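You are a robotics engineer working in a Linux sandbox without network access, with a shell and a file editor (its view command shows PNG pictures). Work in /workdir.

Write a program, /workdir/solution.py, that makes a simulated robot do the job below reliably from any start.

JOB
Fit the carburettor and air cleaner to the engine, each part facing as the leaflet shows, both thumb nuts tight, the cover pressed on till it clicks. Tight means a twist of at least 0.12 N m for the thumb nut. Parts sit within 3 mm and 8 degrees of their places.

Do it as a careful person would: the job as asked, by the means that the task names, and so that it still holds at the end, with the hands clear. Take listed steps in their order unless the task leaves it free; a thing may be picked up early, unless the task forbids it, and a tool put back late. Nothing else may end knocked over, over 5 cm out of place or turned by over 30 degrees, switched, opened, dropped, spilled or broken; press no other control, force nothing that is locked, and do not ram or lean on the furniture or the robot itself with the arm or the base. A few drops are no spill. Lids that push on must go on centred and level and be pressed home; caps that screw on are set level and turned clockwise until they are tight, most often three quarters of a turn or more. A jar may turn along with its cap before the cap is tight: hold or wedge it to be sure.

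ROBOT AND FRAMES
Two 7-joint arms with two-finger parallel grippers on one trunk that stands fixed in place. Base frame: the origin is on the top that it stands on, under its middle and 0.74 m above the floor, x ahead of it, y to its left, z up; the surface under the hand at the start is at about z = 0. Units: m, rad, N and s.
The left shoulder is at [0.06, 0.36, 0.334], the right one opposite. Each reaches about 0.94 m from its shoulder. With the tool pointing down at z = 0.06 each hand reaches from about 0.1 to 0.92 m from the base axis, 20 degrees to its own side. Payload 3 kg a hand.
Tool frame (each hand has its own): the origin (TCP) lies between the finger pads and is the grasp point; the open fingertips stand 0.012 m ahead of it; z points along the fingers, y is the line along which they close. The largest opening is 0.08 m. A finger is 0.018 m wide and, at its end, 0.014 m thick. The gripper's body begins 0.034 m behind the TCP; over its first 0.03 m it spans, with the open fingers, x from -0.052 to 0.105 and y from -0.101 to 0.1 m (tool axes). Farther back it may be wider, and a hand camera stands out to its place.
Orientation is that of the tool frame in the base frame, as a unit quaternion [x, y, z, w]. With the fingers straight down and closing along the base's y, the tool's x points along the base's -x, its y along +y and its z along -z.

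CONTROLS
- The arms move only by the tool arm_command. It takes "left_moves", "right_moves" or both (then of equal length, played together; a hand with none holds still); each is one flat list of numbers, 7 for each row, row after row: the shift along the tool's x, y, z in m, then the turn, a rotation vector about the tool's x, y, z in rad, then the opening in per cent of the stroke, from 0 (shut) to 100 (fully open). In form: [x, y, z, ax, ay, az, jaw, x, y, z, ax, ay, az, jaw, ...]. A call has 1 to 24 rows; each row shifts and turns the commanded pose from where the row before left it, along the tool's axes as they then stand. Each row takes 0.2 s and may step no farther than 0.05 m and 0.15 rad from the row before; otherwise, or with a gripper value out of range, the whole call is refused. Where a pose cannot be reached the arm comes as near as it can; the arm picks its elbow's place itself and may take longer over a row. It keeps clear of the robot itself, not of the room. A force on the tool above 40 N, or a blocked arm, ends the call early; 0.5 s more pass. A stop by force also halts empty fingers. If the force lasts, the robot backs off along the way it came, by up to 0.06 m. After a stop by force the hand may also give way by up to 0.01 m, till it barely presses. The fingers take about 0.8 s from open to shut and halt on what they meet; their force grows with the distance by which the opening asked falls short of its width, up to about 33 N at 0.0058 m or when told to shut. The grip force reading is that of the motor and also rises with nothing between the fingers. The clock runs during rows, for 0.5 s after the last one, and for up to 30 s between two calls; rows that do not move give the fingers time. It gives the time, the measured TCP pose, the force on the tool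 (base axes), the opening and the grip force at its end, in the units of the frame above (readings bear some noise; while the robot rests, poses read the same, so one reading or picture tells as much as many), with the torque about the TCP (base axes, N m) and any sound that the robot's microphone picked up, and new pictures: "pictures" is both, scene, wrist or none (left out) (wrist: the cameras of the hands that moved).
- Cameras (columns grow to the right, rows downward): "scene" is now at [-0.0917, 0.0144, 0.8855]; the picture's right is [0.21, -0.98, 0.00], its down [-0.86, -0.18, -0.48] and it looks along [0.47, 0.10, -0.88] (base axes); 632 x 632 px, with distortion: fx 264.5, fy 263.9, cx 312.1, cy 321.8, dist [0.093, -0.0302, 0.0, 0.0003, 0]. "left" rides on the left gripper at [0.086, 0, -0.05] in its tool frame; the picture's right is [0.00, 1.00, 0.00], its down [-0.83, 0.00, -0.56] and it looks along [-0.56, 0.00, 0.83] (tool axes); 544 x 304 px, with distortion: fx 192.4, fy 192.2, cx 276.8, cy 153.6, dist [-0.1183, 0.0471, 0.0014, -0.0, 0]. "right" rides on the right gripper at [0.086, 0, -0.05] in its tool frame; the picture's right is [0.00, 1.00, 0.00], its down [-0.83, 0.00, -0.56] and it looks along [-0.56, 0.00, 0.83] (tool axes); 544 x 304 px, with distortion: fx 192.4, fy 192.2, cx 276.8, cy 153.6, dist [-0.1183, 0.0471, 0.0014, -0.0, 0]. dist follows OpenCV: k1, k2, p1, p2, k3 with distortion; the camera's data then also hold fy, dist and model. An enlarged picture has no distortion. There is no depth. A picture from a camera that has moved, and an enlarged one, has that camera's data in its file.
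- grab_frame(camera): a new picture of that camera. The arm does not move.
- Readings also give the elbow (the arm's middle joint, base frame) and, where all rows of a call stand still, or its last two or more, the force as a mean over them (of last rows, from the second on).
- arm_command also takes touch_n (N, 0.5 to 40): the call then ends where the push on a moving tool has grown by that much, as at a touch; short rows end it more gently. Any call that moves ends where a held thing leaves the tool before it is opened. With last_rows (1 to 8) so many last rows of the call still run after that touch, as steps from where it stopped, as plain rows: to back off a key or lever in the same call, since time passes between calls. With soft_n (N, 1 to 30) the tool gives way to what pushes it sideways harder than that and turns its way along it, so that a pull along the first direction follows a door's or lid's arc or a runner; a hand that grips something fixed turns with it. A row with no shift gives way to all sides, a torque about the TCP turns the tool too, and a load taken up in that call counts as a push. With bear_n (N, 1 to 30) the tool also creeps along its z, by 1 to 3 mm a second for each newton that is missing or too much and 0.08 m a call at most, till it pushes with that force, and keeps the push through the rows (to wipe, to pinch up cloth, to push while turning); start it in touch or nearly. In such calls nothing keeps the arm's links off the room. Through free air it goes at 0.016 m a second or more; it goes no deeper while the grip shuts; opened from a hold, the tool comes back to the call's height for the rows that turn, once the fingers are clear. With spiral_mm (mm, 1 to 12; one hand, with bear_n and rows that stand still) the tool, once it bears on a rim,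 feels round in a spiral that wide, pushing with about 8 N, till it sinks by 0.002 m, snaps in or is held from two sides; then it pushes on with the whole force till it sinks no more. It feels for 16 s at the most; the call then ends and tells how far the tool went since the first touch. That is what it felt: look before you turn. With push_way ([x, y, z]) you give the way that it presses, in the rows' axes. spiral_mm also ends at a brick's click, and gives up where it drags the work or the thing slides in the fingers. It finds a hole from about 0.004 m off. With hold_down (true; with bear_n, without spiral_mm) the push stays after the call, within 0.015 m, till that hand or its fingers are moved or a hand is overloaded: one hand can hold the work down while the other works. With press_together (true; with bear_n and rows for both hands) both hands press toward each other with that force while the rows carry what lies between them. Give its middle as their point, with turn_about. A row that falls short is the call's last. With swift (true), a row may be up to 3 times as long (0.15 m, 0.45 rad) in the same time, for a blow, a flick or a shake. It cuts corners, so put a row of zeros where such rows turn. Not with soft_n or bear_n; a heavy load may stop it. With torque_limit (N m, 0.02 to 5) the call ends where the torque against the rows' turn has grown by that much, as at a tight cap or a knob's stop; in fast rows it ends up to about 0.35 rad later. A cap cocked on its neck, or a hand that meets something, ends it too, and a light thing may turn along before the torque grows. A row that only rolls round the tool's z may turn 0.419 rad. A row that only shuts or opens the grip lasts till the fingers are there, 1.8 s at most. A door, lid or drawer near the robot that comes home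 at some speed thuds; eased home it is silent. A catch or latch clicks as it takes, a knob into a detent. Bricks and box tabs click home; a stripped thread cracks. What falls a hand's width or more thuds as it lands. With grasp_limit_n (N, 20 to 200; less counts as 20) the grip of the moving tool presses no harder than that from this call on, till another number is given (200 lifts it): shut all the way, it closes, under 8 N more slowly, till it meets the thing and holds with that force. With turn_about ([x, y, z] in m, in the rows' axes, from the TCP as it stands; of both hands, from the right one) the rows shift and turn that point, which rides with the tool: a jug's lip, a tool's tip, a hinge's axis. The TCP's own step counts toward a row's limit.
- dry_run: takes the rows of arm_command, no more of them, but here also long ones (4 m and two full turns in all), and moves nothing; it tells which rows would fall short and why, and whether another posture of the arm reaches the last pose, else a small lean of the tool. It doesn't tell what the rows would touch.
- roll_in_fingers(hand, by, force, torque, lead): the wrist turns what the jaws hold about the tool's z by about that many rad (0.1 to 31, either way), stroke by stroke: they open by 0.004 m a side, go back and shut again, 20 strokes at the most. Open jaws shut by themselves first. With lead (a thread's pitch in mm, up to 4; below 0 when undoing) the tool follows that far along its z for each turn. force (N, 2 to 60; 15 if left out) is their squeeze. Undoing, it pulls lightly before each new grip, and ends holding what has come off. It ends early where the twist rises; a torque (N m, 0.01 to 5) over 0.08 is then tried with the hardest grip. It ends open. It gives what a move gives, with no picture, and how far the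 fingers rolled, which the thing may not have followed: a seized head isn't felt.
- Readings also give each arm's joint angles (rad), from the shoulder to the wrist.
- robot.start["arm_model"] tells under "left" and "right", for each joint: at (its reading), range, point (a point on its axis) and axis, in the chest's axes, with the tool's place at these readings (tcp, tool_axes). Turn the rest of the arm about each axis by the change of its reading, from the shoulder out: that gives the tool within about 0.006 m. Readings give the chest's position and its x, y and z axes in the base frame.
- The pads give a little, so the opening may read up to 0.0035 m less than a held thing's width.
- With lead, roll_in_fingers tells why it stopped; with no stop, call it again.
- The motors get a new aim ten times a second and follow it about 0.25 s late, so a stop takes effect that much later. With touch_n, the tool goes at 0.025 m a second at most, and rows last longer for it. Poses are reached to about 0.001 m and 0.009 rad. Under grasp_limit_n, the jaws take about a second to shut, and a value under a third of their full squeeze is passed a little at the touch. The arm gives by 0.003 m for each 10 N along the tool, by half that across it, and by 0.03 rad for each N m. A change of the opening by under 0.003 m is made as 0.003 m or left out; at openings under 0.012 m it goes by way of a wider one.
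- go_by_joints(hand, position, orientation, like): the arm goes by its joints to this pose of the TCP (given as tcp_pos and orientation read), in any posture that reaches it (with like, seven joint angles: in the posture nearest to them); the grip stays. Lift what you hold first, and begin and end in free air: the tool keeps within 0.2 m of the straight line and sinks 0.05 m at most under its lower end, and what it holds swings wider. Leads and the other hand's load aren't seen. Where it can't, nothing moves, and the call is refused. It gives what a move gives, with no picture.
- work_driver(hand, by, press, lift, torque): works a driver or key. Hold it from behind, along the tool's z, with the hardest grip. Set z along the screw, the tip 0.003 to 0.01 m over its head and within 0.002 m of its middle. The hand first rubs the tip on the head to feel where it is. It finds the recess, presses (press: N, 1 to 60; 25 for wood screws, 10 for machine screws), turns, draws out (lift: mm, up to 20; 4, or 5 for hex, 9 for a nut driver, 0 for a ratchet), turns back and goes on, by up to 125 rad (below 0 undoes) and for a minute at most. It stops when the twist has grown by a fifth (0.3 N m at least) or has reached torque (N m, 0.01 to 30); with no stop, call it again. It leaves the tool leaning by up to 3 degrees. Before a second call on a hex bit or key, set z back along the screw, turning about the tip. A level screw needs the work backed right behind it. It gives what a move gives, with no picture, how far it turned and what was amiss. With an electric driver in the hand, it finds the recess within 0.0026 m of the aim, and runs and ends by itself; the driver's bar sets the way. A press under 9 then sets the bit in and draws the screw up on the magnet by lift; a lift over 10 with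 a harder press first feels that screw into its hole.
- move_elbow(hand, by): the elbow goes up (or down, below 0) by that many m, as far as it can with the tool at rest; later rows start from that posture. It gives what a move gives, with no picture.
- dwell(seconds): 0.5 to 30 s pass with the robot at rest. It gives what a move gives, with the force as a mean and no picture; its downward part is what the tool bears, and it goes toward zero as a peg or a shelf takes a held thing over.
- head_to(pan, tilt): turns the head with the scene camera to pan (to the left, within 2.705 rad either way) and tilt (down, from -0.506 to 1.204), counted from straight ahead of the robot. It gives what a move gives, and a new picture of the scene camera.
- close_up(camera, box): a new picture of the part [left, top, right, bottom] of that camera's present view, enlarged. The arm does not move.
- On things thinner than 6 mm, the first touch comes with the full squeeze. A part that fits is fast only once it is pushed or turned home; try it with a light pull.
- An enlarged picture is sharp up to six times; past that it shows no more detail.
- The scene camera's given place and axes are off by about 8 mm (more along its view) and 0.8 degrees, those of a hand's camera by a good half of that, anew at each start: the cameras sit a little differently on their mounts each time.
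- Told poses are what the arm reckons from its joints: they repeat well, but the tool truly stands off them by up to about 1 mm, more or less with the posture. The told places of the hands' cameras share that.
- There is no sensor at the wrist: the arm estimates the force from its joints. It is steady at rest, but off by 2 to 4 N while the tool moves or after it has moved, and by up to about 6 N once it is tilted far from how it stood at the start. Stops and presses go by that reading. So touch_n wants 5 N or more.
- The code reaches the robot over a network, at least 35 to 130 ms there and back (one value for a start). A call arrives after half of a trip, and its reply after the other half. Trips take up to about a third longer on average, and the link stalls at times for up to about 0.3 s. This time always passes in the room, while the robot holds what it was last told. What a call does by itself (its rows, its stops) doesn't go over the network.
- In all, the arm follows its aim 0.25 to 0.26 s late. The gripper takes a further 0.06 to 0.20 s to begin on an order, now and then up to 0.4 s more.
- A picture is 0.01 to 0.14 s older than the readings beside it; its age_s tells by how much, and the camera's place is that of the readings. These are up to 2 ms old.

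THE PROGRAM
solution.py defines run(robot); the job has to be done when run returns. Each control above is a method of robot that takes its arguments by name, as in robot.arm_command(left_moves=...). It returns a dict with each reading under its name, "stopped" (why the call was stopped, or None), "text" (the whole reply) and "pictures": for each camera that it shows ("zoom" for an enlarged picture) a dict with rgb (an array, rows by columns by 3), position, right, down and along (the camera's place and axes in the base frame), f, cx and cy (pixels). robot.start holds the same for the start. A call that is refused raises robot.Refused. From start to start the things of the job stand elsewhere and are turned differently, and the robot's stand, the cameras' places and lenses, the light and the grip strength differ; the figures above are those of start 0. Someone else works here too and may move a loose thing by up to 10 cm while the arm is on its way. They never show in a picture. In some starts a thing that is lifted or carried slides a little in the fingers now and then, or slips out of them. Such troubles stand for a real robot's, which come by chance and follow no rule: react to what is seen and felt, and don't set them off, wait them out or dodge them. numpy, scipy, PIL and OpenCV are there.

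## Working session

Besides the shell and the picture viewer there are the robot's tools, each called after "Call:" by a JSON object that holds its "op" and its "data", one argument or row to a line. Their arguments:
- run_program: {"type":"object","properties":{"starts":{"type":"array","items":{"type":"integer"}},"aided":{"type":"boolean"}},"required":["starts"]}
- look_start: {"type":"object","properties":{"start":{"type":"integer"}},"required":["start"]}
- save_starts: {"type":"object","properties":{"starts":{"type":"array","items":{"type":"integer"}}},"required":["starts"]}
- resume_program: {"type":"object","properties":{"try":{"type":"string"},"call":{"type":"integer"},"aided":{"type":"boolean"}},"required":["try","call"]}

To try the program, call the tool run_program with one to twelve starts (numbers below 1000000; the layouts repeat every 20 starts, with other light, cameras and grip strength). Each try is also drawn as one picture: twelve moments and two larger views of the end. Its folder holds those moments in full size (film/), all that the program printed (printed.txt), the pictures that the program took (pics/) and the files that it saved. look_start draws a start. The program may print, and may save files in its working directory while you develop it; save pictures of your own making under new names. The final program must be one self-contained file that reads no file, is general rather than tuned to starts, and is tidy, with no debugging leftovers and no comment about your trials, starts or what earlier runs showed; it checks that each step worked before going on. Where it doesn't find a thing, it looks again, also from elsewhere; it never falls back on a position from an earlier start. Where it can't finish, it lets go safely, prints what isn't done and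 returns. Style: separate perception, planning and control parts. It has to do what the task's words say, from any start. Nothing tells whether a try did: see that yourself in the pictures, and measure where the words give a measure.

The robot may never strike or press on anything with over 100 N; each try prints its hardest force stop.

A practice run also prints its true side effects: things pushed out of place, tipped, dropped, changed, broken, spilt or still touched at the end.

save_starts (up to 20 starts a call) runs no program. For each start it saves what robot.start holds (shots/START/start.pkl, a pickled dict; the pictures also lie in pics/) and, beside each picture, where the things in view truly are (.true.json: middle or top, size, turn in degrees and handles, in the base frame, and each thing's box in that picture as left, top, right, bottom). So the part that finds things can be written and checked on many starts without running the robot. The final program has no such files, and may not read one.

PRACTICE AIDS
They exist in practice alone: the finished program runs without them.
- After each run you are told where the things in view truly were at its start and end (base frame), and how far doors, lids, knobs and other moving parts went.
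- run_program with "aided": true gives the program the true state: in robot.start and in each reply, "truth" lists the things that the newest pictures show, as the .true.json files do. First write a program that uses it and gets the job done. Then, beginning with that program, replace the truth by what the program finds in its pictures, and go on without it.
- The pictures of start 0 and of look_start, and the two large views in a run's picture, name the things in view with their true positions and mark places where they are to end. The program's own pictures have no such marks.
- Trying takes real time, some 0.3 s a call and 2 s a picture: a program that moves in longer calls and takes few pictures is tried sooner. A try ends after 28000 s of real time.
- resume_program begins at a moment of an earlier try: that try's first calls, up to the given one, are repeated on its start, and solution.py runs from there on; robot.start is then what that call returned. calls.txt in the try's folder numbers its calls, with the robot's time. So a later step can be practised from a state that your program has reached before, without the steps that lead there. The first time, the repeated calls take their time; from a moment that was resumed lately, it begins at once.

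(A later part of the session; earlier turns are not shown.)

```bash
cd /workdir && cat dev/x12_base.py dev/x12.py && cat dev/build.sh
```

```text
# experiments on a seated nut, resumed with the hand straddling it
class Probe:
    def __init__(s, robot, side):
        robot.start['pictures'] = robot.grab_frame(camera=side)['pictures']
        s.hand = h = Hand(robot, side); h.jaws = 0.026; s.home = h.pose.copy(); s.top = 0.1735
        s.spot = np.r_[h.pose[:2, 3], 0.165]
    def yaw(s):
        T = [t for t in s.hand.look(s.spot, 0.018).truth or [] if t['name'] == 'thumb nut']
        return min(T, key=lambda t: np.linalg.norm(s.spot - t['centre']))['yaw'] if T else np.nan
    def at(s, depth):
        t = s.home.copy(); t[2, 3] = s.top + 0.012 - depth * MM; s.hand.glide(t, speed=SLOW)
    def depth(s): return (s.top + 0.012 - s.hand.pose[2, 3]) / MM
_note = Hand.note
def note(self, reply, aim=None):
    _note(self, reply, aim); self.twist, self.squeeze, self.force = reply[self.side + '_ft_torque'][2], reply[self.side + '_grip_force'], np.array(reply[self.side + '_force'])
Hand.note = note
def _run(robot):
    p = Probe(robot, SIDE); h = p.hand; o = h.jaws
    print('start yaw', p.yaw(), 'depth %.1f' % p.depth())
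    for k in range(2): h.stroke(STROKE_TURN, MM); print('plain', p.yaw())
    for depth, push in ((4.5, 4), (4.5, 6.5), (4.5, 6.5), (3.5, 8)):
        p.at(depth)
        h.play([[0] * 7, [0, 0, push / 2 * MM, 0, 0, 0, 0], [0, 0, push / 2 * MM, 0, 0, 0, 0]], grasp_limit_n=200); a = (p.depth(), h.force[2])
        h.play(h.roll_rows(STROKE_TURN, 0)); b = (p.depth(), h.force[2], h.opening / MM, h.squeeze)
        h.play([[0, 0, -push * MM, 0, 0, 0, 0], [0] * 6 + [o], *h.roll_rows(-STROKE_TURN, o)])
        print('depth', depth, 'push', push, 'before %.1f mm %.0f N' % a, 'after %.1f mm %.0f N w %.1f g %.0f' % b, 'yaw', p.yaw(), h.stopped)
#!/bin/bash
# build.sh final | build.sh [extra files]
cd /workdir
if [ "$1" = final ]; then cat src/[a-f]_*.py > solution.py; else cat src/[a-f]_*.py dev/harness.py "$@" > solution.py; fi
python3 -c "import ast;ast.parse(open('/workdir/solution.py').read())" && wc -l solution.py
```

```bash
cd /workdir && cat src/f_job.py
```

```text
# =============================================================================
# The job
# =============================================================================

ATTEMPTS = 24
# Where the hands look over the bench from: ahead of the robot, and aside from the engine.
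OVERVIEWS = ((0.365, -0.24), (0.365, 0.24), (0.33, 0.05), (0.33, -0.05), (0.33, 0.42), (0.33, -0.42),
             (0.45, -0.15), (0.45, 0.15))
STROKE_TURN, STROKES = 10 * ROW_ROLL, 18
# Where else to try a part that lands on a rim: along the camera's line of sight, then across it.
PROBES = np.array([(0, 0), (-1.3, 0), (1.3, 0), (0, -1.3), (0, 1.3), (-2.6, 0), (2.6, 0)]) * MM


class GiveUp(Exception):
    """The job cannot be finished."""


@dataclass
class Load:
    """The part in the working hand."""
    part: Part
    grip: Grip
    hold: np.ndarray        # the tool's pose in the part's frame
    tries: int = 0          # how often it has been offered to the engine


class Job:
    """Works through the leaflet, one hand at a time, and checks each step before the next."""

    def __init__(self, robot):
        self.scene = Scene()
        self.planner = Planner(robot.start, self.scene)
        self.hands = {side: Hand(robot, side) for side in SIDES}
        self.hand = self.hands['right']     # the one at work
        self.way_out = []                   # poses that lead it back up to free air
        self.load = None
        self.calibrated, self.parked, self.done = set(), set(), []

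    def run(self):
        self.persist('engine', self.survey)
        for step in LEAFLET:
            self.fit(step)
            self.done.append(step)

    def fit(self, step):
        self.persist(step.shape.name, partial(self.attempt, step))

    def persist(self, name, task):
        """Does the task, and after a setback takes stock and does it again."""
        for attempt in range(ATTEMPTS):
            try:
                if attempt:
                    self.recover()
                return task()
            except Setback as setback:
                print(f'{name}: {setback}')
        raise GiveUp(f'too many setbacks with the {name}')

    def recover(self):
        """Finds out whether the part is still in the hand, and lifts the hand clear."""
        if self.load:
            self.hand.rest()
            if not self.is_gripping(self.load.grip):
                self.load.part.pose, self.load = None, None
        if not self.load and self.hand.jaws == 0:
            self.hand.open(self.hand.opening + 8 * MM)
        self.withdraw()

    def stand_down(self):
        """Puts down what is in the hand, on the board or else where it is, and lifts the hand clear."""
        for measure in (self.recover, self.set_down, self.let_go, self.withdraw):
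            try:
                measure()
            except (Setback, GiveUp, self.hand.robot.Refused) as why:
                print(f'While clearing the hand: {why}.')

    def let_go(self):
        """Lowers the load straight down till it touches something, and leaves it there."""
        if self.load:
            self.way_out = [self.hand.aim]
            self.hand.feel(shift(z=-self.hand.aim[2, 3]) @ self.hand.aim)
            self.hand.open(self.load.grip.release)
            self.load = None

    # ---- getting about ------------------------------------------------------

    def withdraw(self):
        """Lifts the hand along the way out. If the robot itself is in the way, shifts that for the next try."""
        hand = self.hand
        way = [pose for pose in self.way_out if pose[2, 3] > hand.pose[2, 3]]
        try:
            for stops, speed in ((way[:1], STEADY), (way[1:], FAST)):
                if stops:
                    hand.glide(*stops, speed=speed)
        except Setback:
            if hand.hindered:
                aside = shift(*0.015 * self.planner.outward(hand.pose), 3 * MM)
                self.way_out = [aside @ pose for pose in (hand.aim, *way)]
            raise
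        self.way_out = []

    def go(self, hand, pose):
        """Takes a hand to a pose in free air. Returns whether it can get there."""
        joints = self.planner.chains[hand.side].posture(pose)
        return joints is not None and hand.travel(pose, joints)

    def park(self, side):
        if side not in self.parked:
            self.go(self.hands[side], shift(0.3, 0.66 * SIDES[side], 0.38) @ pointing_down(0.9 * SIDES[side]))
            self.parked.add(side)

    def take_turn(self, side):
        """Puts one hand to work, with the other out of its way."""
        self.withdraw()
        self.park(next(other for other in SIDES if other != side))
        self.parked.discard(side)
        self.hand = self.hands[side]
        if side not in self.calibrated and self.scene.engine is not None:
            self.calibrate()
        return self.hand

    # ---- looking ------------------------------------------------------------

    def overview(self, side, x, y):
        """The whole picture of a hand's camera from high over a place on the bench, or None."""
        hand = self.take_turn(side)
        return hand.look() if self.go(hand, shift(x, y, 0.42) @ pointing_down(0, 0.35)) else None

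    def look_at(self, shape, pose, margin):
        return self.hand.look(apply(pose, shape.hull), margin)

    def screens(self):
        """What may hide the engine from the camera, apart from the fingers."""
        return [(self.load.part.shape.solids, self.hand.pose @ inverse(self.load.hold))] if self.load else []

    def survey(self):
        self.find_engine()
        self.scene.bench = self.scene.engine

    def find_engine(self):
        """Looks for the engine's blue stand from one place after another, and then closely at its flange."""
        scene, shape = self.scene, self.scene.assembly()
        for side, y in (('right', -0.1), ('left', 0.1), ('right', -0.3), ('left', 0.3)):
            view = self.overview(side, 0.365, y)
            for spot in colour_spots(view, 'blue', 0.11, 0.02)[:2] if view else ():
                spot[2] = FLANGE_Z
                if not self.go(self.hand, self.planner.viewpoint(side, spot, 0.34)):
                    continue
                view = self.hand.look(spot, 0.07 + shape.radius)
                sighting = identify(shape, view, spot, 0.07)
                if sighting.sure:
                    flange = match(shape, view, [levelled(sighting.pose, sighting.pose[2, 3])], 0.012, UPRIGHT).pose
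                    scene.move_engine(face_engine(self.hand.look(spot, 0.18), levelled(flange, FLANGE_Z)))
                    return self.calibrate()
        raise GiveUp('the engine is not to be seen')

    def calibrate(self):
        """Finds how the camera sits on the hand, from views of the flange from several sides."""
        hand, engine, shape = self.hand, self.scene.engine, self.scene.assembly()
        target = engine[:3, 3] + (0, 0, STUD_HEIGHT * MM / 2)
        views, flanges = [], []
        for distance, yaw, pitch, angle in ((0.34, 0, 0.35, 12), (0.21, -75, 0, 38), (0.22, 0, -0.1, 32),
                                            (0.21, 105, 0, 38), (0.24, 20, 0.3, 52), (0.26, -40, 0.1, 30),
                                            (0.26, 60, 0.1, 30)):
            if len(views) == 5:
                break
            if self.go(hand, self.planner.viewpoint(hand.side, target, distance, yaw * DEG, pitch, angle * DEG)):
                view = self.look_at(shape, engine, 0.025)
                sighting = match(shape, view, [engine @ turn(z=a) for a in (-0.06, 0, 0.06)], 0.03, UPRIGHT)
                if sighting.sure:
                    views.append(view)
                    flanges.append(sighting.pose)
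        if len(views) < 3:
            raise GiveUp(f'the {hand.side} camera does not make out the flange')
        hand.mount, flange = find_mount(shape, views, flanges)
        self.scene.move_engine(nearest_twin(ENGINE, levelled(flange, FLANGE_Z), engine))
        self.calibrated.add(hand.side)

    def search(self):
        """Looks over the bench from one place after another, and then on and against the things
        that stand there, till all parts are found."""
        scene = self.scene
        for on_top, (x, y) in product((False, True), OVERVIEWS):
            missing = [part for part in scene.parts if part.pose is None]
            if not missing:
                return
            view = self.overview('left' if y > 0 else 'right', x, scene.bench[1, 3] + y)
            if view:
                view.balance(scene.bench)
                self.hand.cast = view.cast
                for part in sorted(missing, key=lambda part: -part.shape.radius):
                    self.seek(part, self.planner.haunts(part.shape, view, on_top))

    def seek(self, part, spots):
        """Zooms in on the spots till one of them is the part."""
        shape, scene = part.shape, self.scene
        kin = [other for other in scene.stack() + scene.loose() if other.shape is shape]
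        slack, merit = 0.008 + shape.radius / 2, 0.0
        for spot in spots:
            view = self.hand.look(spot, shape.radius + slack)
            sighting = identify(shape, view, spot, slack)
            middle = apply(sighting.pose, shape.middle[None])
            known = any(np.linalg.norm(other.middle - middle) < 0.014 for other in kin)
            if sighting.sure and sighting.merit > merit and not known and not view.hides(middle):
                part.pose, merit = lift_onto_bench(shape, view, sighting.pose, scene.bench), sighting.merit
            if merit > 0.95:
                return

    def sight_engine(self):
        """Measures again where the engine stands."""
        shape, engine = self.scene.assembly(), self.scene.engine
        sighting = match(shape, self.look_at(shape, engine, 0.008), [engine], 0.008, STANDING, self.screens())
        if sighting.support < 0.55:
            self.set_down()
            self.find_engine()
            raise Setback('the engine was not where it had been')
        trust = 0.4 if is_near(sighting.pose, engine, 1.5 * MM, 2 * DEG) else 1.0
        self.scene.move_engine(levelled(between(engine, sighting.pose, trust), FLANGE_Z))

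    def sight_load(self):
        """Measures how the part sits in the fingers."""
        load, shape = self.load, self.load.part.shape
        pose = self.hand.pose @ inverse(load.hold)
        view = self.look_at(shape, pose, 0.008)
        swung = [self.hand.pose @ turn(y=angle * DEG) @ inverse(load.hold)
                 for angle in (0, -8, 8, -18, 18, -32, 32)]
        sighting = better(refine(shape, [view], pose), match(shape, view, [pose], 0.004))
        if sighting.support < 0.8:
            sighting = better(sighting, match(shape, view, swung, 0.012), 0.1)
        if not sighting.sure:
            load.tries += 1
            raise Setback('it is not in the fingers as it should be')
        seen = nearest_twin(shape, end_for_end(shape, view, sighting.pose), pose)
        if is_near(seen, pose, 1.2 * MM, 2.5 * DEG):
            seen = refine(shape, [view], pose, CLAMPED).pose
        load.hold = inverse(seen) @ self.hand.pose
        if not is_near(seen, pose, 6 * MM, 8 * DEG):
            raise Setback('it has shifted in the fingers')

    def sight_seated(self, part):
        """The pose of a part on the engine, or None if it is not seen there."""
        shape, seat = part.shape, self.scene.seat(part.step)
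        screens = [(self.scene.assembly(part).solids, self.scene.engine)]
        guesses = [shift(z=rise * MM) @ seat for rise in (0, 6, 12, 20, 30, 40, 50)]
        for yaw in (None, -50, 50):
            if yaw is None or self.go(self.hand, self.planner.viewpoint(
                    self.hand.side, part.middle, 0.17 + shape.radius, yaw * DEG, 0, 40 * DEG)):
                view = self.hand.look(apply(np.array(guesses)[[0, 2]], shape.hull).reshape(-1, 3), 0.008)
                sighting = better(*(refine(shape, [view], guess, SLIDING, screens) for guess in guesses[:2]), 0.03)
                if sighting.support < 0.8:
                    sighting = better(sighting, match(shape, view, guesses, 0.004, SLIDING, screens), 0.03)
                if sighting.sure and sighting.colour > 0.15:
                    return sighting.pose
        return None

    # ---- the steps ----------------------------------------------------------

    def attempt(self, step):
        """Carries a step on from wherever it stands: find, fetch, insert, check, and make fast."""
        if self.load and self.load.part.shape is not step.shape:
            self.set_down()
        if not self.load:
            self.search()
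        spare = [part for part in self.scene.parts if part.shape is step.shape and part.step in (None, step)]
        part = self.load.part if self.load else min(spare, key=lambda part: (not part.step, part.pose is None))
        if not part.step:
            if not self.load:
                self.fetch(part, step)
            self.insert(step)
        pose = self.sight_seated(part)
        if pose is None:
            part.step = part.pose = None
            raise Setback('it is not on the engine')
        if step.shape is NUT:
            self.tighten(part, pose)
        elif not is_near(pose, self.scene.seat(step), 2.5 * MM, 6 * DEG) or not self.has_caught(part):
            self.push_home(part)

    def has_caught(self, part):
        """Whether the part has been heard to click, if it is one that must."""
        return part.shape is not COVER or self.hand.clicked

    def fetch(self, part, step):
        """Picks the part up for the engine. Where it lies too awkwardly, lays it or a neighbour out afresh."""
        if part.pose is None:
            raise GiveUp(f'the {part.shape.name} is not to be found')
        if self.take(part, self.planner.to_engine(step)):
            return
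        for moved in (part, *self.scene.neighbours(part)):
            if any(self.take(moved, errand) for errand in self.planner.to_board(moved)):
                self.set_down()
                self.inspect(moved)
                raise Setback(f'the {moved.shape.name} had to be laid out afresh')
        part.misses = []
        self.inspect(part)
        raise Setback('there is no way to take hold of it')

    def take(self, part, errand):
        """Picks the part up in a way that suits the errand. Returns whether there is one."""
        for fetch in self.planner.transfers(part, errand):
            if self.approach(part, fetch):
                self.pick(part, fetch)
                return True
        return False

    def inspect(self, part):
        """Takes a close look at a loose part."""
        hand = self.take_turn('left' if part.pose[1, 3] > self.scene.bench[1, 3] else 'right')
        middle, part.pose = part.middle, None
        for pitch in (0.1, 0.35, 0.6):
            if self.go(hand, self.planner.viewpoint(hand.side, middle, 0.33, 0, pitch)):
                view = hand.look(middle, part.shape.radius + 0.025)
                sighting = identify(part.shape, view, middle, 0.025)
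                if sighting.sure:
                    part.pose = lift_onto_bench(part.shape, view, sighting.pose, self.scene.bench)
                return

    def approach(self, part, fetch):
        """Takes the hand to the top of the way down. Returns whether the arm can go all of it."""
        hand = self.take_turn(fetch.side)
        grasp = part.pose @ fetch.hold
        return hand.travel(fetch.gate, fetch.joints) and hand.can_follow(
            [grasp @ shift(z=-HOVER), grasp @ shift(z=5 * MM)])

    def close_in(self, part, fetch):
        """Brings the hand down over the part in two stages, with a look after each. Returns the grasp."""
        hand, shape, planned, views = self.hand, part.shape, part.pose, []
        for back, move in ((HOVER, partial(hand.glide, speed=FAST)), (NEAR, partial(self.descend, force=NUDGE))):
            self.way_out.insert(0, hand.aim)
            move(part.pose @ fetch.hold @ shift(z=-back))
            views.append(self.look_at(shape, part.pose, 0.015))
            sighting = track(shape, views[-1], part.pose, 0.012)
            if not sighting.sure:
                part.pose = None
                raise Setback('it is no longer where it was')
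            if len(views) > 1:
                joint = better(*(refine(shape, views, pose) for pose in (sighting.pose, part.pose)))
                sighting = better(settle(shape, views, joint), sighting, 0.15)
            seen = lift_onto_bench(shape, views[-1], sighting.pose, self.scene.bench)
            part.pose = nearest_twin(shape, seen, planned)
            clear = self.planner.clear_hold(part, fetch.grip, fetch.ideal)
            if not clear or not is_near(part.pose, planned, 0.015, 12 * DEG):
                raise Setback('it lies otherwise than it seemed')
        return part.pose @ clear[0]

    def pick(self, part, fetch):
        """Goes down from the gate, grips the part and lifts it."""
        hand, grip = self.hand, fetch.grip
        hand.jaws, hand.clicked, hand.dropped = grip.opening, False, False
        part.misses.append(part.pose @ fetch.hold)
        grasp = self.close_in(part, fetch)
        hand.glide(grasp @ shift(z=-0.8 * NEAR), speed=SLOW)
        if grip.bottoms:
            self.descend(grasp, speed=CREEP, beyond=5 * MM)
            hand.glide(shift(z=-2 * MM) @ hand.aim, speed=CREEP)
        else:
            self.descend(grasp)
        # The fingers centre the part between them.
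        hold = inverse(part.pose) @ hand.pose @ shift(y=(inverse(hand.pose) @ grasp)[1, 3])
        hand.shut(part.shape.squeeze)
        if not self.is_gripping(grip):
            raise Setback('the fingers did not close on it')
        self.load, part.misses = Load(part, grip, hold), []
        self.way_out.insert(0, shift(z=12 * MM) @ hand.aim)
        self.withdraw()

    def descend(self, target, force=TOUCH, speed=SLOW, beyond=0.0):
        """Feels the empty hand down to the target. A touch on the way puts the loose parts in doubt."""
        self.hand.feel(target @ shift(z=beyond), force, speed)
        if (inverse(target) @ self.hand.pose)[2, 3] > -2.5 * MM:
            return
        if not self.hand.stopped:
            raise Setback('the arm fell short')
        for part in self.scene.loose():
            part.pose = None
        raise Setback('the fingers touched something on the way down')

    def is_gripping(self, grip):
        """Whether the jaws stand at the part's width, and nothing has left them."""
        return not self.hand.dropped and -5 < self.hand.opening / MM - grip.width < 2.5

    def deliver(self, errand):
        """Takes the load to the top of the way down to its goal. Returns that way, or None."""
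        hand, load = self.hand, self.load
        delivery = self.planner.delivery(hand.side, load.part, load.grip, load.hold, errand)
        if delivery and hand.travel(delivery.gate, delivery.joints) and hand.can_follow(
                [shift(z=delivery.drop) @ delivery.goal @ load.hold]):
            return delivery
        return None

    def set_down(self):
        """Puts the load on a free spot of the board."""
        hand, load = self.hand, self.load
        if not load:
            return
        self.withdraw()
        delivery = next(filter(None, map(self.deliver, self.planner.to_board(load.part))), None)
        if not delivery:
            raise GiveUp(f'there is no room to put the {load.part.shape.name} down')
        tool = shift(z=delivery.drop) @ delivery.goal @ load.hold
        self.way_out = [shift(z=HOVER) @ tool, delivery.gate]
        hand.glide(self.way_out[0], shift(z=NEAR) @ tool)
        hand.feel(shift(z=-3 * MM) @ tool)
        hand.open(load.grip.release)
        load.part.pose, self.load = delivery.goal, None
        load.part.layings += 1
        self.withdraw()

    def insert(self, step):
        """Lines the load up over the engine, lowers it to its seat and lets go; the cover is pressed on."""
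        hand, scene, load = self.hand, self.scene, self.load
        part = load.part
        delivery = load.tries < 2 and self.deliver(self.planner.to_engine(step))
        if not delivery:
            self.set_down()
            raise Setback('it needs a fresh grip')
        self.sight_load()
        self.sight_engine()
        goal = nearest_twin(part.shape, scene.seat(step), delivery.goal)
        entry = shift(z=scene.top() + ENTRY - goal[2, 3]) @ goal
        self.way_out = [shift(z=rise) @ entry @ load.hold for rise in (0.03, GATE)]
        hand.glide(self.way_out[0], shift(z=0.004) @ entry @ load.hold)
        load.tries += 1
        if not self.lower(step, goal, entry[2, 3], delivery.drop):
            raise Setback('it does not find its place')
        if part.shape is COVER:
            hand.feel(shift(z=-0.025) @ hand.aim, PRESS, CREEP)
        hand.open(load.grip.release)
        self.load, part.step, part.pose = None, step, scene.seat(step)
        self.withdraw()

    def lower(self, step, goal, height, drop):
        """Lowers the load from a height, a little aside after each miss. Returns whether it went on."""
        hand, load, shape = self.hand, self.load, step.shape
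        guided = FLANGE_Z + step.guided * MM
        for probe in PROBES:
            self.sight_load()
            aside = frame(turn(z=heading(hand.pose))[:3, :2] @ probe) @ goal
            above = shift(z=height - goal[2, 3]) @ aside @ load.hold
            hand.glide(above, speed=SLOW)
            bottom = goal[2, 3] + drop - (0 if drop else 3 * MM)
            hand.feel(shift(z=max(bottom - height, -ENTRY - 5 * MM)) @ above, NUDGE, CREEP)
            if shape.fold:      # where one hole misses its stud, the part swings in the fingers
                self.sight_load()
            if not hand.stopped:
                hand.feel(shift(z=bottom - height) @ above, NUDGE)
            level = (hand.pose @ inverse(load.hold) @ frame(shape.middle))[2, 3] - shape.height / 2
            if not hand.stopped or level < guided or not self.is_gripping(load.grip):
                return True
            height = min(height, level + ENTRY)
            hand.glide(shift(z=height - level) @ hand.aim, speed=SLOW)
        return False

    def push_home(self, part):
        """Pushes a part on the engine down with the shut fingers, and feels whether it is seated."""
        hand, way = self.hand, self.planner.push(self.hand.side, part)
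        if not way or not hand.travel(way.gate, way.joints):
            raise Setback('it is out of reach for a push')
        hand.open(0.0)
        above = shift(z=way.gate[2, 3] - way.goal[2, 3]) @ way.goal
        self.way_out = [above]
        hand.glide(above)
        hand.feel(shift(z=-0.02) @ way.goal, PRESS if part.shape is COVER else NUDGE)
        if hand.pose[2, 3] > way.goal[2, 3] + 1 * MM or not self.has_caught(part):
            raise Setback('it will not go home')
        self.withdraw()

    def straddle(self, nut, seat):
        """Sets the open fingers round a nut on its stud, wound back for a stroke. Returns the nut's pose."""
        hand, chain = self.hand, self.planner.chains[self.hand.side]
        reach = seat[:2, 3] - chain.shoulder[:2]
        tool = frame(seat[:3, 3] + (0, 0, NUT.height + 2 * MM)) @ pointing_down(np.arctan2(reach[1], reach[0]))
        gate = shift(z=0.07) @ tool
        if not self.go(hand, gate):
            raise Setback('the nut is out of reach')
        hand.jaws = NUT.grips[0].release + 2 * MM
        self.way_out = [gate]
        hand.glide(shift(z=0.025) @ tool)
        nut = match(NUT, self.look_at(NUT, nut, 0.008), [levelled(nut, nut[2, 3])], 0.003, LEVEL).pose
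        tool[:2, 3] = (nut[:2, 3] + seat[:2, 3]) / 2
        hand.glide(shift(z=0.022) @ tool, speed=SLOW)
        self.descend(tool)
        middle = (chain.low[6] + chain.high[6]) / 2
        hand.roll((middle - hand.joints[6]) * chain.roll_sense - STROKE_TURN / 2)
        return nut

    def tighten(self, part, nut):
        """Turns a nut clockwise with the hardest grip, watching it sink, till it sits and will turn no more."""
        seat = self.scene.seat(part.step)
        nut = self.straddle(nut, seat)
        sighting = match(NUT, self.look_at(NUT, nut, 0.008), [nut], 0.004, HEIGHT_KNOWN)
        heights = []
        while sighting.sure and len(heights) < STROKES:
            self.hand.stroke(STROKE_TURN, 1.0 * MM)
            sighting = refine(NUT, [self.look_at(NUT, sighting.pose, 0.008)], sighting.pose, SCREWING)
            heights.append(sighting.pose[2, 3] - seat[2, 3])
            # A free nut sinks by 2 mm in three strokes. Round a seated one the fingers slide at their full twist.
            stalled = len(heights) > 3 and heights[-4] - heights[-1] < 0.6 * MM
            if sighting.sure and stalled and heights[-1] < 3.5 * MM:
                return self.withdraw()
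        raise Setback('it is not seen to run down')


def run(robot):
    """Does the job, or leaves things safe and tells what is still to do."""
    job = Job(robot)
    try:
        job.run()
    except (GiveUp, Setback, robot.Refused) as why:
        job.stand_down()
        left = ', '.join(step.shape.name for step in LEAFLET[len(job.done):])
        print(f'Stopped: {why}. Not fitted: {left}.')
    else:
        print('The carburettor and the air cleaner are fitted.')
```

```bash
cd /workdir && cat src/e_control.py
```

```text
# =============================================================================
# Control
# =============================================================================

ROW_TIME, ROWS_PER_CALL = 0.2, 24
ROW_TURN, ROW_ROLL = 0.13, 0.415            # rad in a row, and in a row that only rolls
FAST, STEADY, SLOW, CREEP = 0.2, 0.1, 0.025, 0.012      # m/s
TOUCH, NUDGE, PRESS = 7.0, 11.0, 38.0                   # N


class Setback(Exception):
    """Something did not go as planned; the step may be tried again."""


class Hand:
    """One arm with its gripper and its camera."""

    def __init__(self, robot, side):
        self.robot, self.side = robot, side
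        self.lens = robot.start['pictures'][side]
        self.mount, self.cast = CAMERA_MOUNT, np.zeros(3, np.float32)
        self.jaws = STROKE
        self.clicked = self.dropped = False
        self.note(robot.start)

    def note(self, reply, aim=None):
        """Takes in a reply. Rows go on from the aim, about which the measured pose scatters."""
        self.pose = frame(reply[self.side + '_tcp_pos'],
                          Rotation.from_quat(reply[self.side + '_orientation']).as_matrix())
        self.opening = reply[self.side + '_gripper_width']
        self.joints = np.array(reply[self.side + '_joint angles'])
        self.stopped = reply['stopped']
        self.clicked |= any(line.startswith('heard') and ('snap' in line or 'click' in line)
                            for line in reply['text'].splitlines())
        self.dropped |= 'left the tool' in (self.stopped or '')
        self.hindered = 'out of reach' in reply['text']
        self.aim = self.pose if aim is None or self.stopped or self.hindered else aim

    def play(self, rows, **options):
        """Plays rows of shift, turn and opening. Returns whether all of them ran."""
        for first in range(0, len(rows), ROWS_PER_CALL):
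            call, aim = np.array(rows[first:first + ROWS_PER_CALL], float), self.aim
            for row in call:
                aim = aim @ shift(*row[:3]) @ turn(*row[3:6])
            call[:, 6] *= 100 / STROKE
            self.note(self.robot.arm_command(**{self.side + '_moves': call.ravel().tolist()}, **options), aim)
            if self.stopped:
                return False
        return True

    def rows(self, stops, speed):
        """Rows along straight lines through the stops."""
        rows, here = [], self.aim
        for stop in stops:
            step = step_between(here, stop)
            count = max(np.linalg.norm(step[:3]) / (speed * ROW_TIME), np.linalg.norm(step[3:]) / ROW_TURN)
            count = int(np.ceil(count - 1e-6))
            for _ in range(count):
                axes = here[:3, :3].T
                rows.append([*(axes @ step[:3] / count), *(axes @ step[3:] / count), self.jaws])
                here = nudged(here, step / count)
        return rows

    def arrive(self, target):
        """Checks that the last move ended at the target."""
        if self.stopped:
            raise Setback(self.stopped.split(';')[0])
        if not is_near(self.pose, target, 4 * MM, 2 * DEG):
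            self.aim = self.pose
            raise Setback('the arm fell short')
        self.aim = between(self.aim, self.pose, 0.25)

    def glide(self, *stops, speed=STEADY):
        """Moves along straight lines through the stops."""
        self.play(self.rows(stops, speed))
        self.arrive(stops[-1])

    def feel(self, target, force=TOUCH, speed=SLOW):
        """Moves slowly toward the target till the tool touches something."""
        self.play(self.rows([target], speed), touch_n=force)

    def can_follow(self, stops):
        """Asks the robot whether the stops are in reach, without moving."""
        rows = np.array(self.rows(stops, FAST)[:ROWS_PER_CALL])
        rows[:, 6] *= 100 / STROKE
        reply = self.robot.dry_run(**{self.side + '_moves': rows.ravel().tolist()})
        return 'every row is in reach' in reply['text']

    def travel(self, target, joints):
        """Goes by the joints through free air. Returns whether the robot would."""
        for like in (joints, self.joints):
            try:
                reply = self.robot.go_by_joints(
                    hand=self.side, position=target[:3, 3].tolist(), like=like.tolist(),
                    orientation=Rotation.from_matrix(target[:3, :3]).as_quat().tolist())
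            except self.robot.Refused:
                continue
            self.note(reply, target)
            self.arrive(target)
            return True
        return False

    def open(self, opening):
        self.jaws = min(opening, STROKE)
        self.rest()

    def rest(self):
        self.play([[0] * 6 + [self.jaws]] * 2)

    def shut(self, force):
        self.jaws = 0.0
        self.play([[0] * 7] * 2, grasp_limit_n=force)

    def roll_rows(self, angle, opening):
        count = int(np.ceil(abs(angle) / ROW_ROLL))
        return [[0] * 5 + [angle / count, opening]] * count

    def roll(self, angle):
        if not self.play(self.roll_rows(angle, self.jaws)):
            raise Setback('the fingers met something as they turned')

    def stroke(self, angle, push):
        """Grips hard, leans on what it holds and turns it; then lets go and winds back."""
        opening = self.jaws
        rows = [[0] * 7, [0, 0, push, 0, 0, 0, 0], *self.roll_rows(angle, 0),
                [0] * 6 + [opening], [0, 0, -push, 0, 0, 0, opening], *self.roll_rows(-angle, opening)]
        if not self.play(rows, grasp_limit_n=200):
            raise Setback('a stroke was stopped')

    def raw_pixels(self, points):
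        """Where points in the camera's frame lie in its plain, distorted picture."""
        lens = self.lens
        matrix = np.array([[lens['f'], 0, lens['cx']], [0, lens['f'], lens['cy']], [0, 0, 1]])
        return cv2.projectPoints(points, np.zeros(3), np.zeros(3), matrix, np.array(lens['dist']))[0][:, 0]

    def look(self, points=None, margin=0.0):
        """A view that takes in the points and a margin round them; without points, all there is."""
        size = np.array(self.lens['rgb'].shape[1::-1])
        low, high = np.zeros(2), size
        if points is not None:
            local = apply(inverse(self.pose @ self.mount), np.atleast_2d(points))
            local[:, 2] = np.maximum(local[:, 2], 0.03)
            corners = np.vstack([local + (x * margin, y * margin, 0) for x in (-1, 1) for y in (-1, 1)])
            corners[:, :2] = np.clip(corners[:, :2] / corners[:, 2:], -1.6, 1.6) * corners[:, 2:]
            pixels = self.raw_pixels(corners)
            half = np.clip(np.ptp(pixels, axis=0) / 2, size / 12, size / 2)
            middle = np.clip((pixels.min(0) + pixels.max(0)) / 2, half, size - half)
            low, high = middle - half, middle + half
        reply = self.robot.close_up(camera=self.side, box=[int(edge) for edge in (*low, *high)])
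        return View(reply['pictures']['zoom'], self.pose, self.opening, self.mount, self.cast)
```

```bash
cd /workdir && grep -q "^SIDE" dev/x12.py || sed -i "1i SIDE = 'right'" dev/x12.py; cat dev/harness.py | head -80; dev/build.sh dev/x12_base.py dev/x12.py; sed -n 250,262p runs/032_start146/calls.txt | cut -c1-220
```

```text
# ---------------- development harness (not part of the final program) ----------------
import pickle, time, traceback, os, sys
np.set_printoptions(precision=1, suppress=True, linewidth=220)
START = int(os.getcwd().rsplit('start', 1)[-1]) if 'start' in os.getcwd() else -1
VIEWS, STATE = [], {'t': 0.0, 'truth': None, 'job': None}
NAMES = {'gasket': 'intake gasket', 'carburettor': 'new carburettor', 'filter element': 'pleated element', 'engine': 'short engine'}
def log(*a):
    with open('log.txt', 'a') as f: print('%6.1f' % STATE['t'], *a, file=f)
def extra(r):
    skip = ('time_s', 'left_', 'right_', 'chest', 'head', 'left joints', 'right joints', 'truth')
    return ' | '.join(l for l in r['text'].split('\n') if l and not l.startswith(skip))[:400]
class Spy:
    def __init__(s, robot): s.r, s.start, s.Refused, s.n = robot, robot.start, robot.Refused, 0
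    def __getattr__(s, name):
        def call(**k):
            s.n += 1
            try: r = getattr(s.r, name)(**k)
            except s.Refused as e:
                log('#%d' % s.n, name, 'REFUSED', e); raise
            STATE['t'] = r.get('time_s', STATE['t'])
            if name == 'close_up': STATE['truth'] = r.get('truth'); return r
            if name == 'dry_run':
                if 'every row is in reach' not in r['text']: log('#%d' % s.n, 'DRY', r['text'][:500].replace('\n', ' | '))
                return r
            if s.n == 1: log(sorted(r))
            side = k.get('hand') or ('left' if 'left_moves' in k else 'right')
            o = {a: b for a, b in k.items() if a not in ('left_moves', 'right_moves', 'hand', 'position', 'orientation', 'like')}
            log('#%d' % s.n, side[0], name[:3], len(k.get(side + '_moves', [])) // 7, o or '', 'p', np.array(r[side + '_tcp_pos']) * 1000, 'F', np.array(r[side + '_force']),
                'w %.1f g %.0f' % (r[side + '_gripper_width'] * 1000, r[side + '_grip_force']), 'q', np.array(r[side + '_joint angles']), extra(r))
            return r
        return call
_look = Hand.look
def look(self, *a, **k):
    v = _look(self, *a, **k); v.index = len(VIEWS); v.truth = STATE['truth']
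    VIEWS.append(dict(jpg=cv2.imencode('.png', v.rgb, [cv2.IMWRITE_PNG_COMPRESSION, 1])[1], f=v.focal, cx=v.centre[0], cy=v.centre[1], tool=self.pose, width=self.opening, mount=self.mount, cast=self.cast,
                      side=self.side, tag=sys._getframe(2 if sys._getframe(1).f_code.co_name == 'look_at' else 1).f_code.co_name, truth=v.truth, t=STATE['t'], fits=[]))
    return v
Hand.look = look
DEPTH = [0]
def spy_fit(fn):
    def call(shape, views, *a, **k):
        DEPTH[0] += 1
        try: s = fn(shape, views, *a, **k)
        finally: DEPTH[0] -= 1
        if DEPTH[0] == 0:
            v = views[-1] if isinstance(views, list) else views
            c = apply(s.pose, shape.middle[None])[0]; msg = ''
            ts = [t for t in v.truth or [] if t['name'] == NAMES.get(shape.name, shape.name)]
            if ts:
                t = min(ts, key=lambda t: np.linalg.norm(c - t['centre'])); tc = np.array(t['centre'])
                if shape.name == 'engine': tc += (0, -0.005, 0.008)
                if shape is BAFFLE: tc[2] -= 0.0112
                if shape is CARBURETTOR: tc -= s.pose[:3, :3] @ np.array([-0.002, -0.0075, 0])
                msg = 'ERR %s true tilt %s yaw %s' % ((c - tc) * 1000, t['tilt'], t['yaw'])
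            log('   v%d' % v.index, sys._getframe(1).f_code.co_name, fn.__name__, shape.name, 'sup %.2f col %.2f' % (s.support, s.colour), c * 1000, 'tilt %.1f yaw %.1f' % (tilt(s.pose) / DEG, heading(s.pose) / DEG), msg)
            screens = k.get('screens', next((x for x in a if isinstance(x, list) and x and isinstance(x[0], tuple)), ()))
            VIEWS[v.index]['fits'].append((shape.name if shape.name != 'engine' else len(STATE['job'].scene.stack()), s.pose, s.support, s.colour, screens))
        return s
    return call
match, identify, track, settle, refine = map(spy_fit, (match, identify, track, settle, refine))
_find_mount = find_mount
def find_mount(shape, views, flanges):
    DEPTH[0] += 1
    r = _find_mount(shape, views, flanges); sup = [refine(shape, [v], r[1], PINNED / 100).support for v in views]
    DEPTH[0] -= 1
    log('MOUNT', step_between(CAMERA_MOUNT, r[0]) * 1000, 'flange', r[1][:3, 3] * 1000, 'yaw %.2f' % (heading(r[1]) / DEG), 'support%', np.array(sup) * 100)
    return r
_approach = Job.approach
def approach(self, part, fetch):
    log('PLAN', part.shape.name, fetch.side, 'angle', fetch.grip.angle, 'relpitch %.0f tilt %.0f cost %.2f' % (180 - tilt(fetch.hold) / DEG, 180 - tilt(part.pose @ fetch.hold) / DEG, fetch.cost), fetch.joints)
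    return _approach(self, part, fetch)
Job.approach = approach
_init = Job.__init__
def init(self, robot): _init(self, robot); STATE['job'] = self
Job.__init__ = init
_fit = Job.fit
def fit(self, step):
    log('=====', step.shape.name, 'cpu %.1f' % time.process_time(), 'real %.0f' % (time.time() - T0))
2026 solution.py
250 309.3 s close_up
251 315.1 s arm_command
252 315.1 s close_up
253 321.1 s arm_command
254 321.2 s close_up
255 327.3 s arm_command
256 327.3 s close_up
257 333.1 s arm_command
258 333.2 s close_up
259 333.3 s close_up
260 334.0 s arm_command
261 334.8 s arm_command
262 335.5 s arm_command
```

Call:
{"op": "resume_program", "data": {
  "try": "032_start146",
  "call": 257,
  "aided": true
}}

```text
start 146: the program ran to its end; ended at 333 s after 1 calls; force stops 0; side effects: none; picture: runs/033_start146/film.png
truly, at the start (base frame, m): intake gasket middle [0.29, 0.225, 0.02], turned -90.0 degrees; insulator block middle [0.168, 0.203, 0.008], turned 176.0 degrees; baffle plate middle [0.299, 0.415, 0.031], turned -90.0 degrees; intake gasket middle [0.37, 0.225, 0.02], turned -90.0 degrees; new carburettor middle [0.46, 0.392, 0.027], turned -107.0 degrees; filter base middle [0.437, -0.145, 0.017], turned -90.0 degrees; pleated element middle [0.503, -0.282, 0.026], turned 12.0 degrees; pre-filter sleeve middle [0.288, -0.14, 0.025], turned -90.0 degrees; thumb nut middle [0.442, 0.271, 0.019], turned 10.0 degrees; thumb nut middle [0.18, 0.026, 0.009], turned 162.0 degrees; filter cover middle [0.27, -0.319, 0.038], turned -19.0 degrees; intake leaflet middle [0.652, 0.042, 0.133], turned -89.0 degrees; short engine middle [0.375, 0.055, 0.09], turned -90.0 degrees; intake kit board middle [0.375, 0.05, 0.01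], turned -90.0 degrees; towel middle [0.338, 0.604, 0.022], its own corners [[0.307, 0.686, 0.003], [0.23, 0.609, 0.008], [0.449, 0.548, 0.003], [0.395, 0.674, 0.021]], 25% lying open
truly, at the end (base frame, m): intake gasket middle [0.375, 0.05, 0.099], turned -90.0 degrees; new carburettor middle [0.368, 0.052, 0.136], turned -90.0 degrees; filter base middle [0.376, 0.05, 0.16], turned -90.0 degrees; pleated element middle [0.503, -0.282, 0.026], turned 12.0 degrees; pre-filter sleeve middle [0.288, -0.14, 0.025], turned -90.0 degrees; thumb nut middle [0.442, 0.271, 0.019], turned 10.0 degrees; thumb nut middle [0.375, 0.028, 0.165], turned 107.0 degrees; filter cover middle [0.27, -0.319, 0.038], turned -19.0 degrees; short engine middle [0.375, 0.055, 0.09], turned -90.0 degrees; intake kit board middle [0.375, 0.05, 0.01], turned -90.0 degrees; intake leaflet middle [0.652, 0.042, 0.133], turned -89.0 degrees; towel middle [0.338, 0.604, 0.022], its own corners [[0.307, 0.686, 0.003], [0.23, 0.609, 0.008], [0.449, 0.548, 0.003], [0.395, 0.674, 0.021]], 25% lying open
% s.n, side[0], name[:3], len(k.get(side + '_moves', [])) // 7, o or '', 'p', np.array(r[side + '_tcp_pos']) * 1000, 'F', np.array(r[side + '_force']),
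                                                                                                     ~^^^^^^^^^^^^^^^^^^^
KeyError: 'right_tcp_pos'
```

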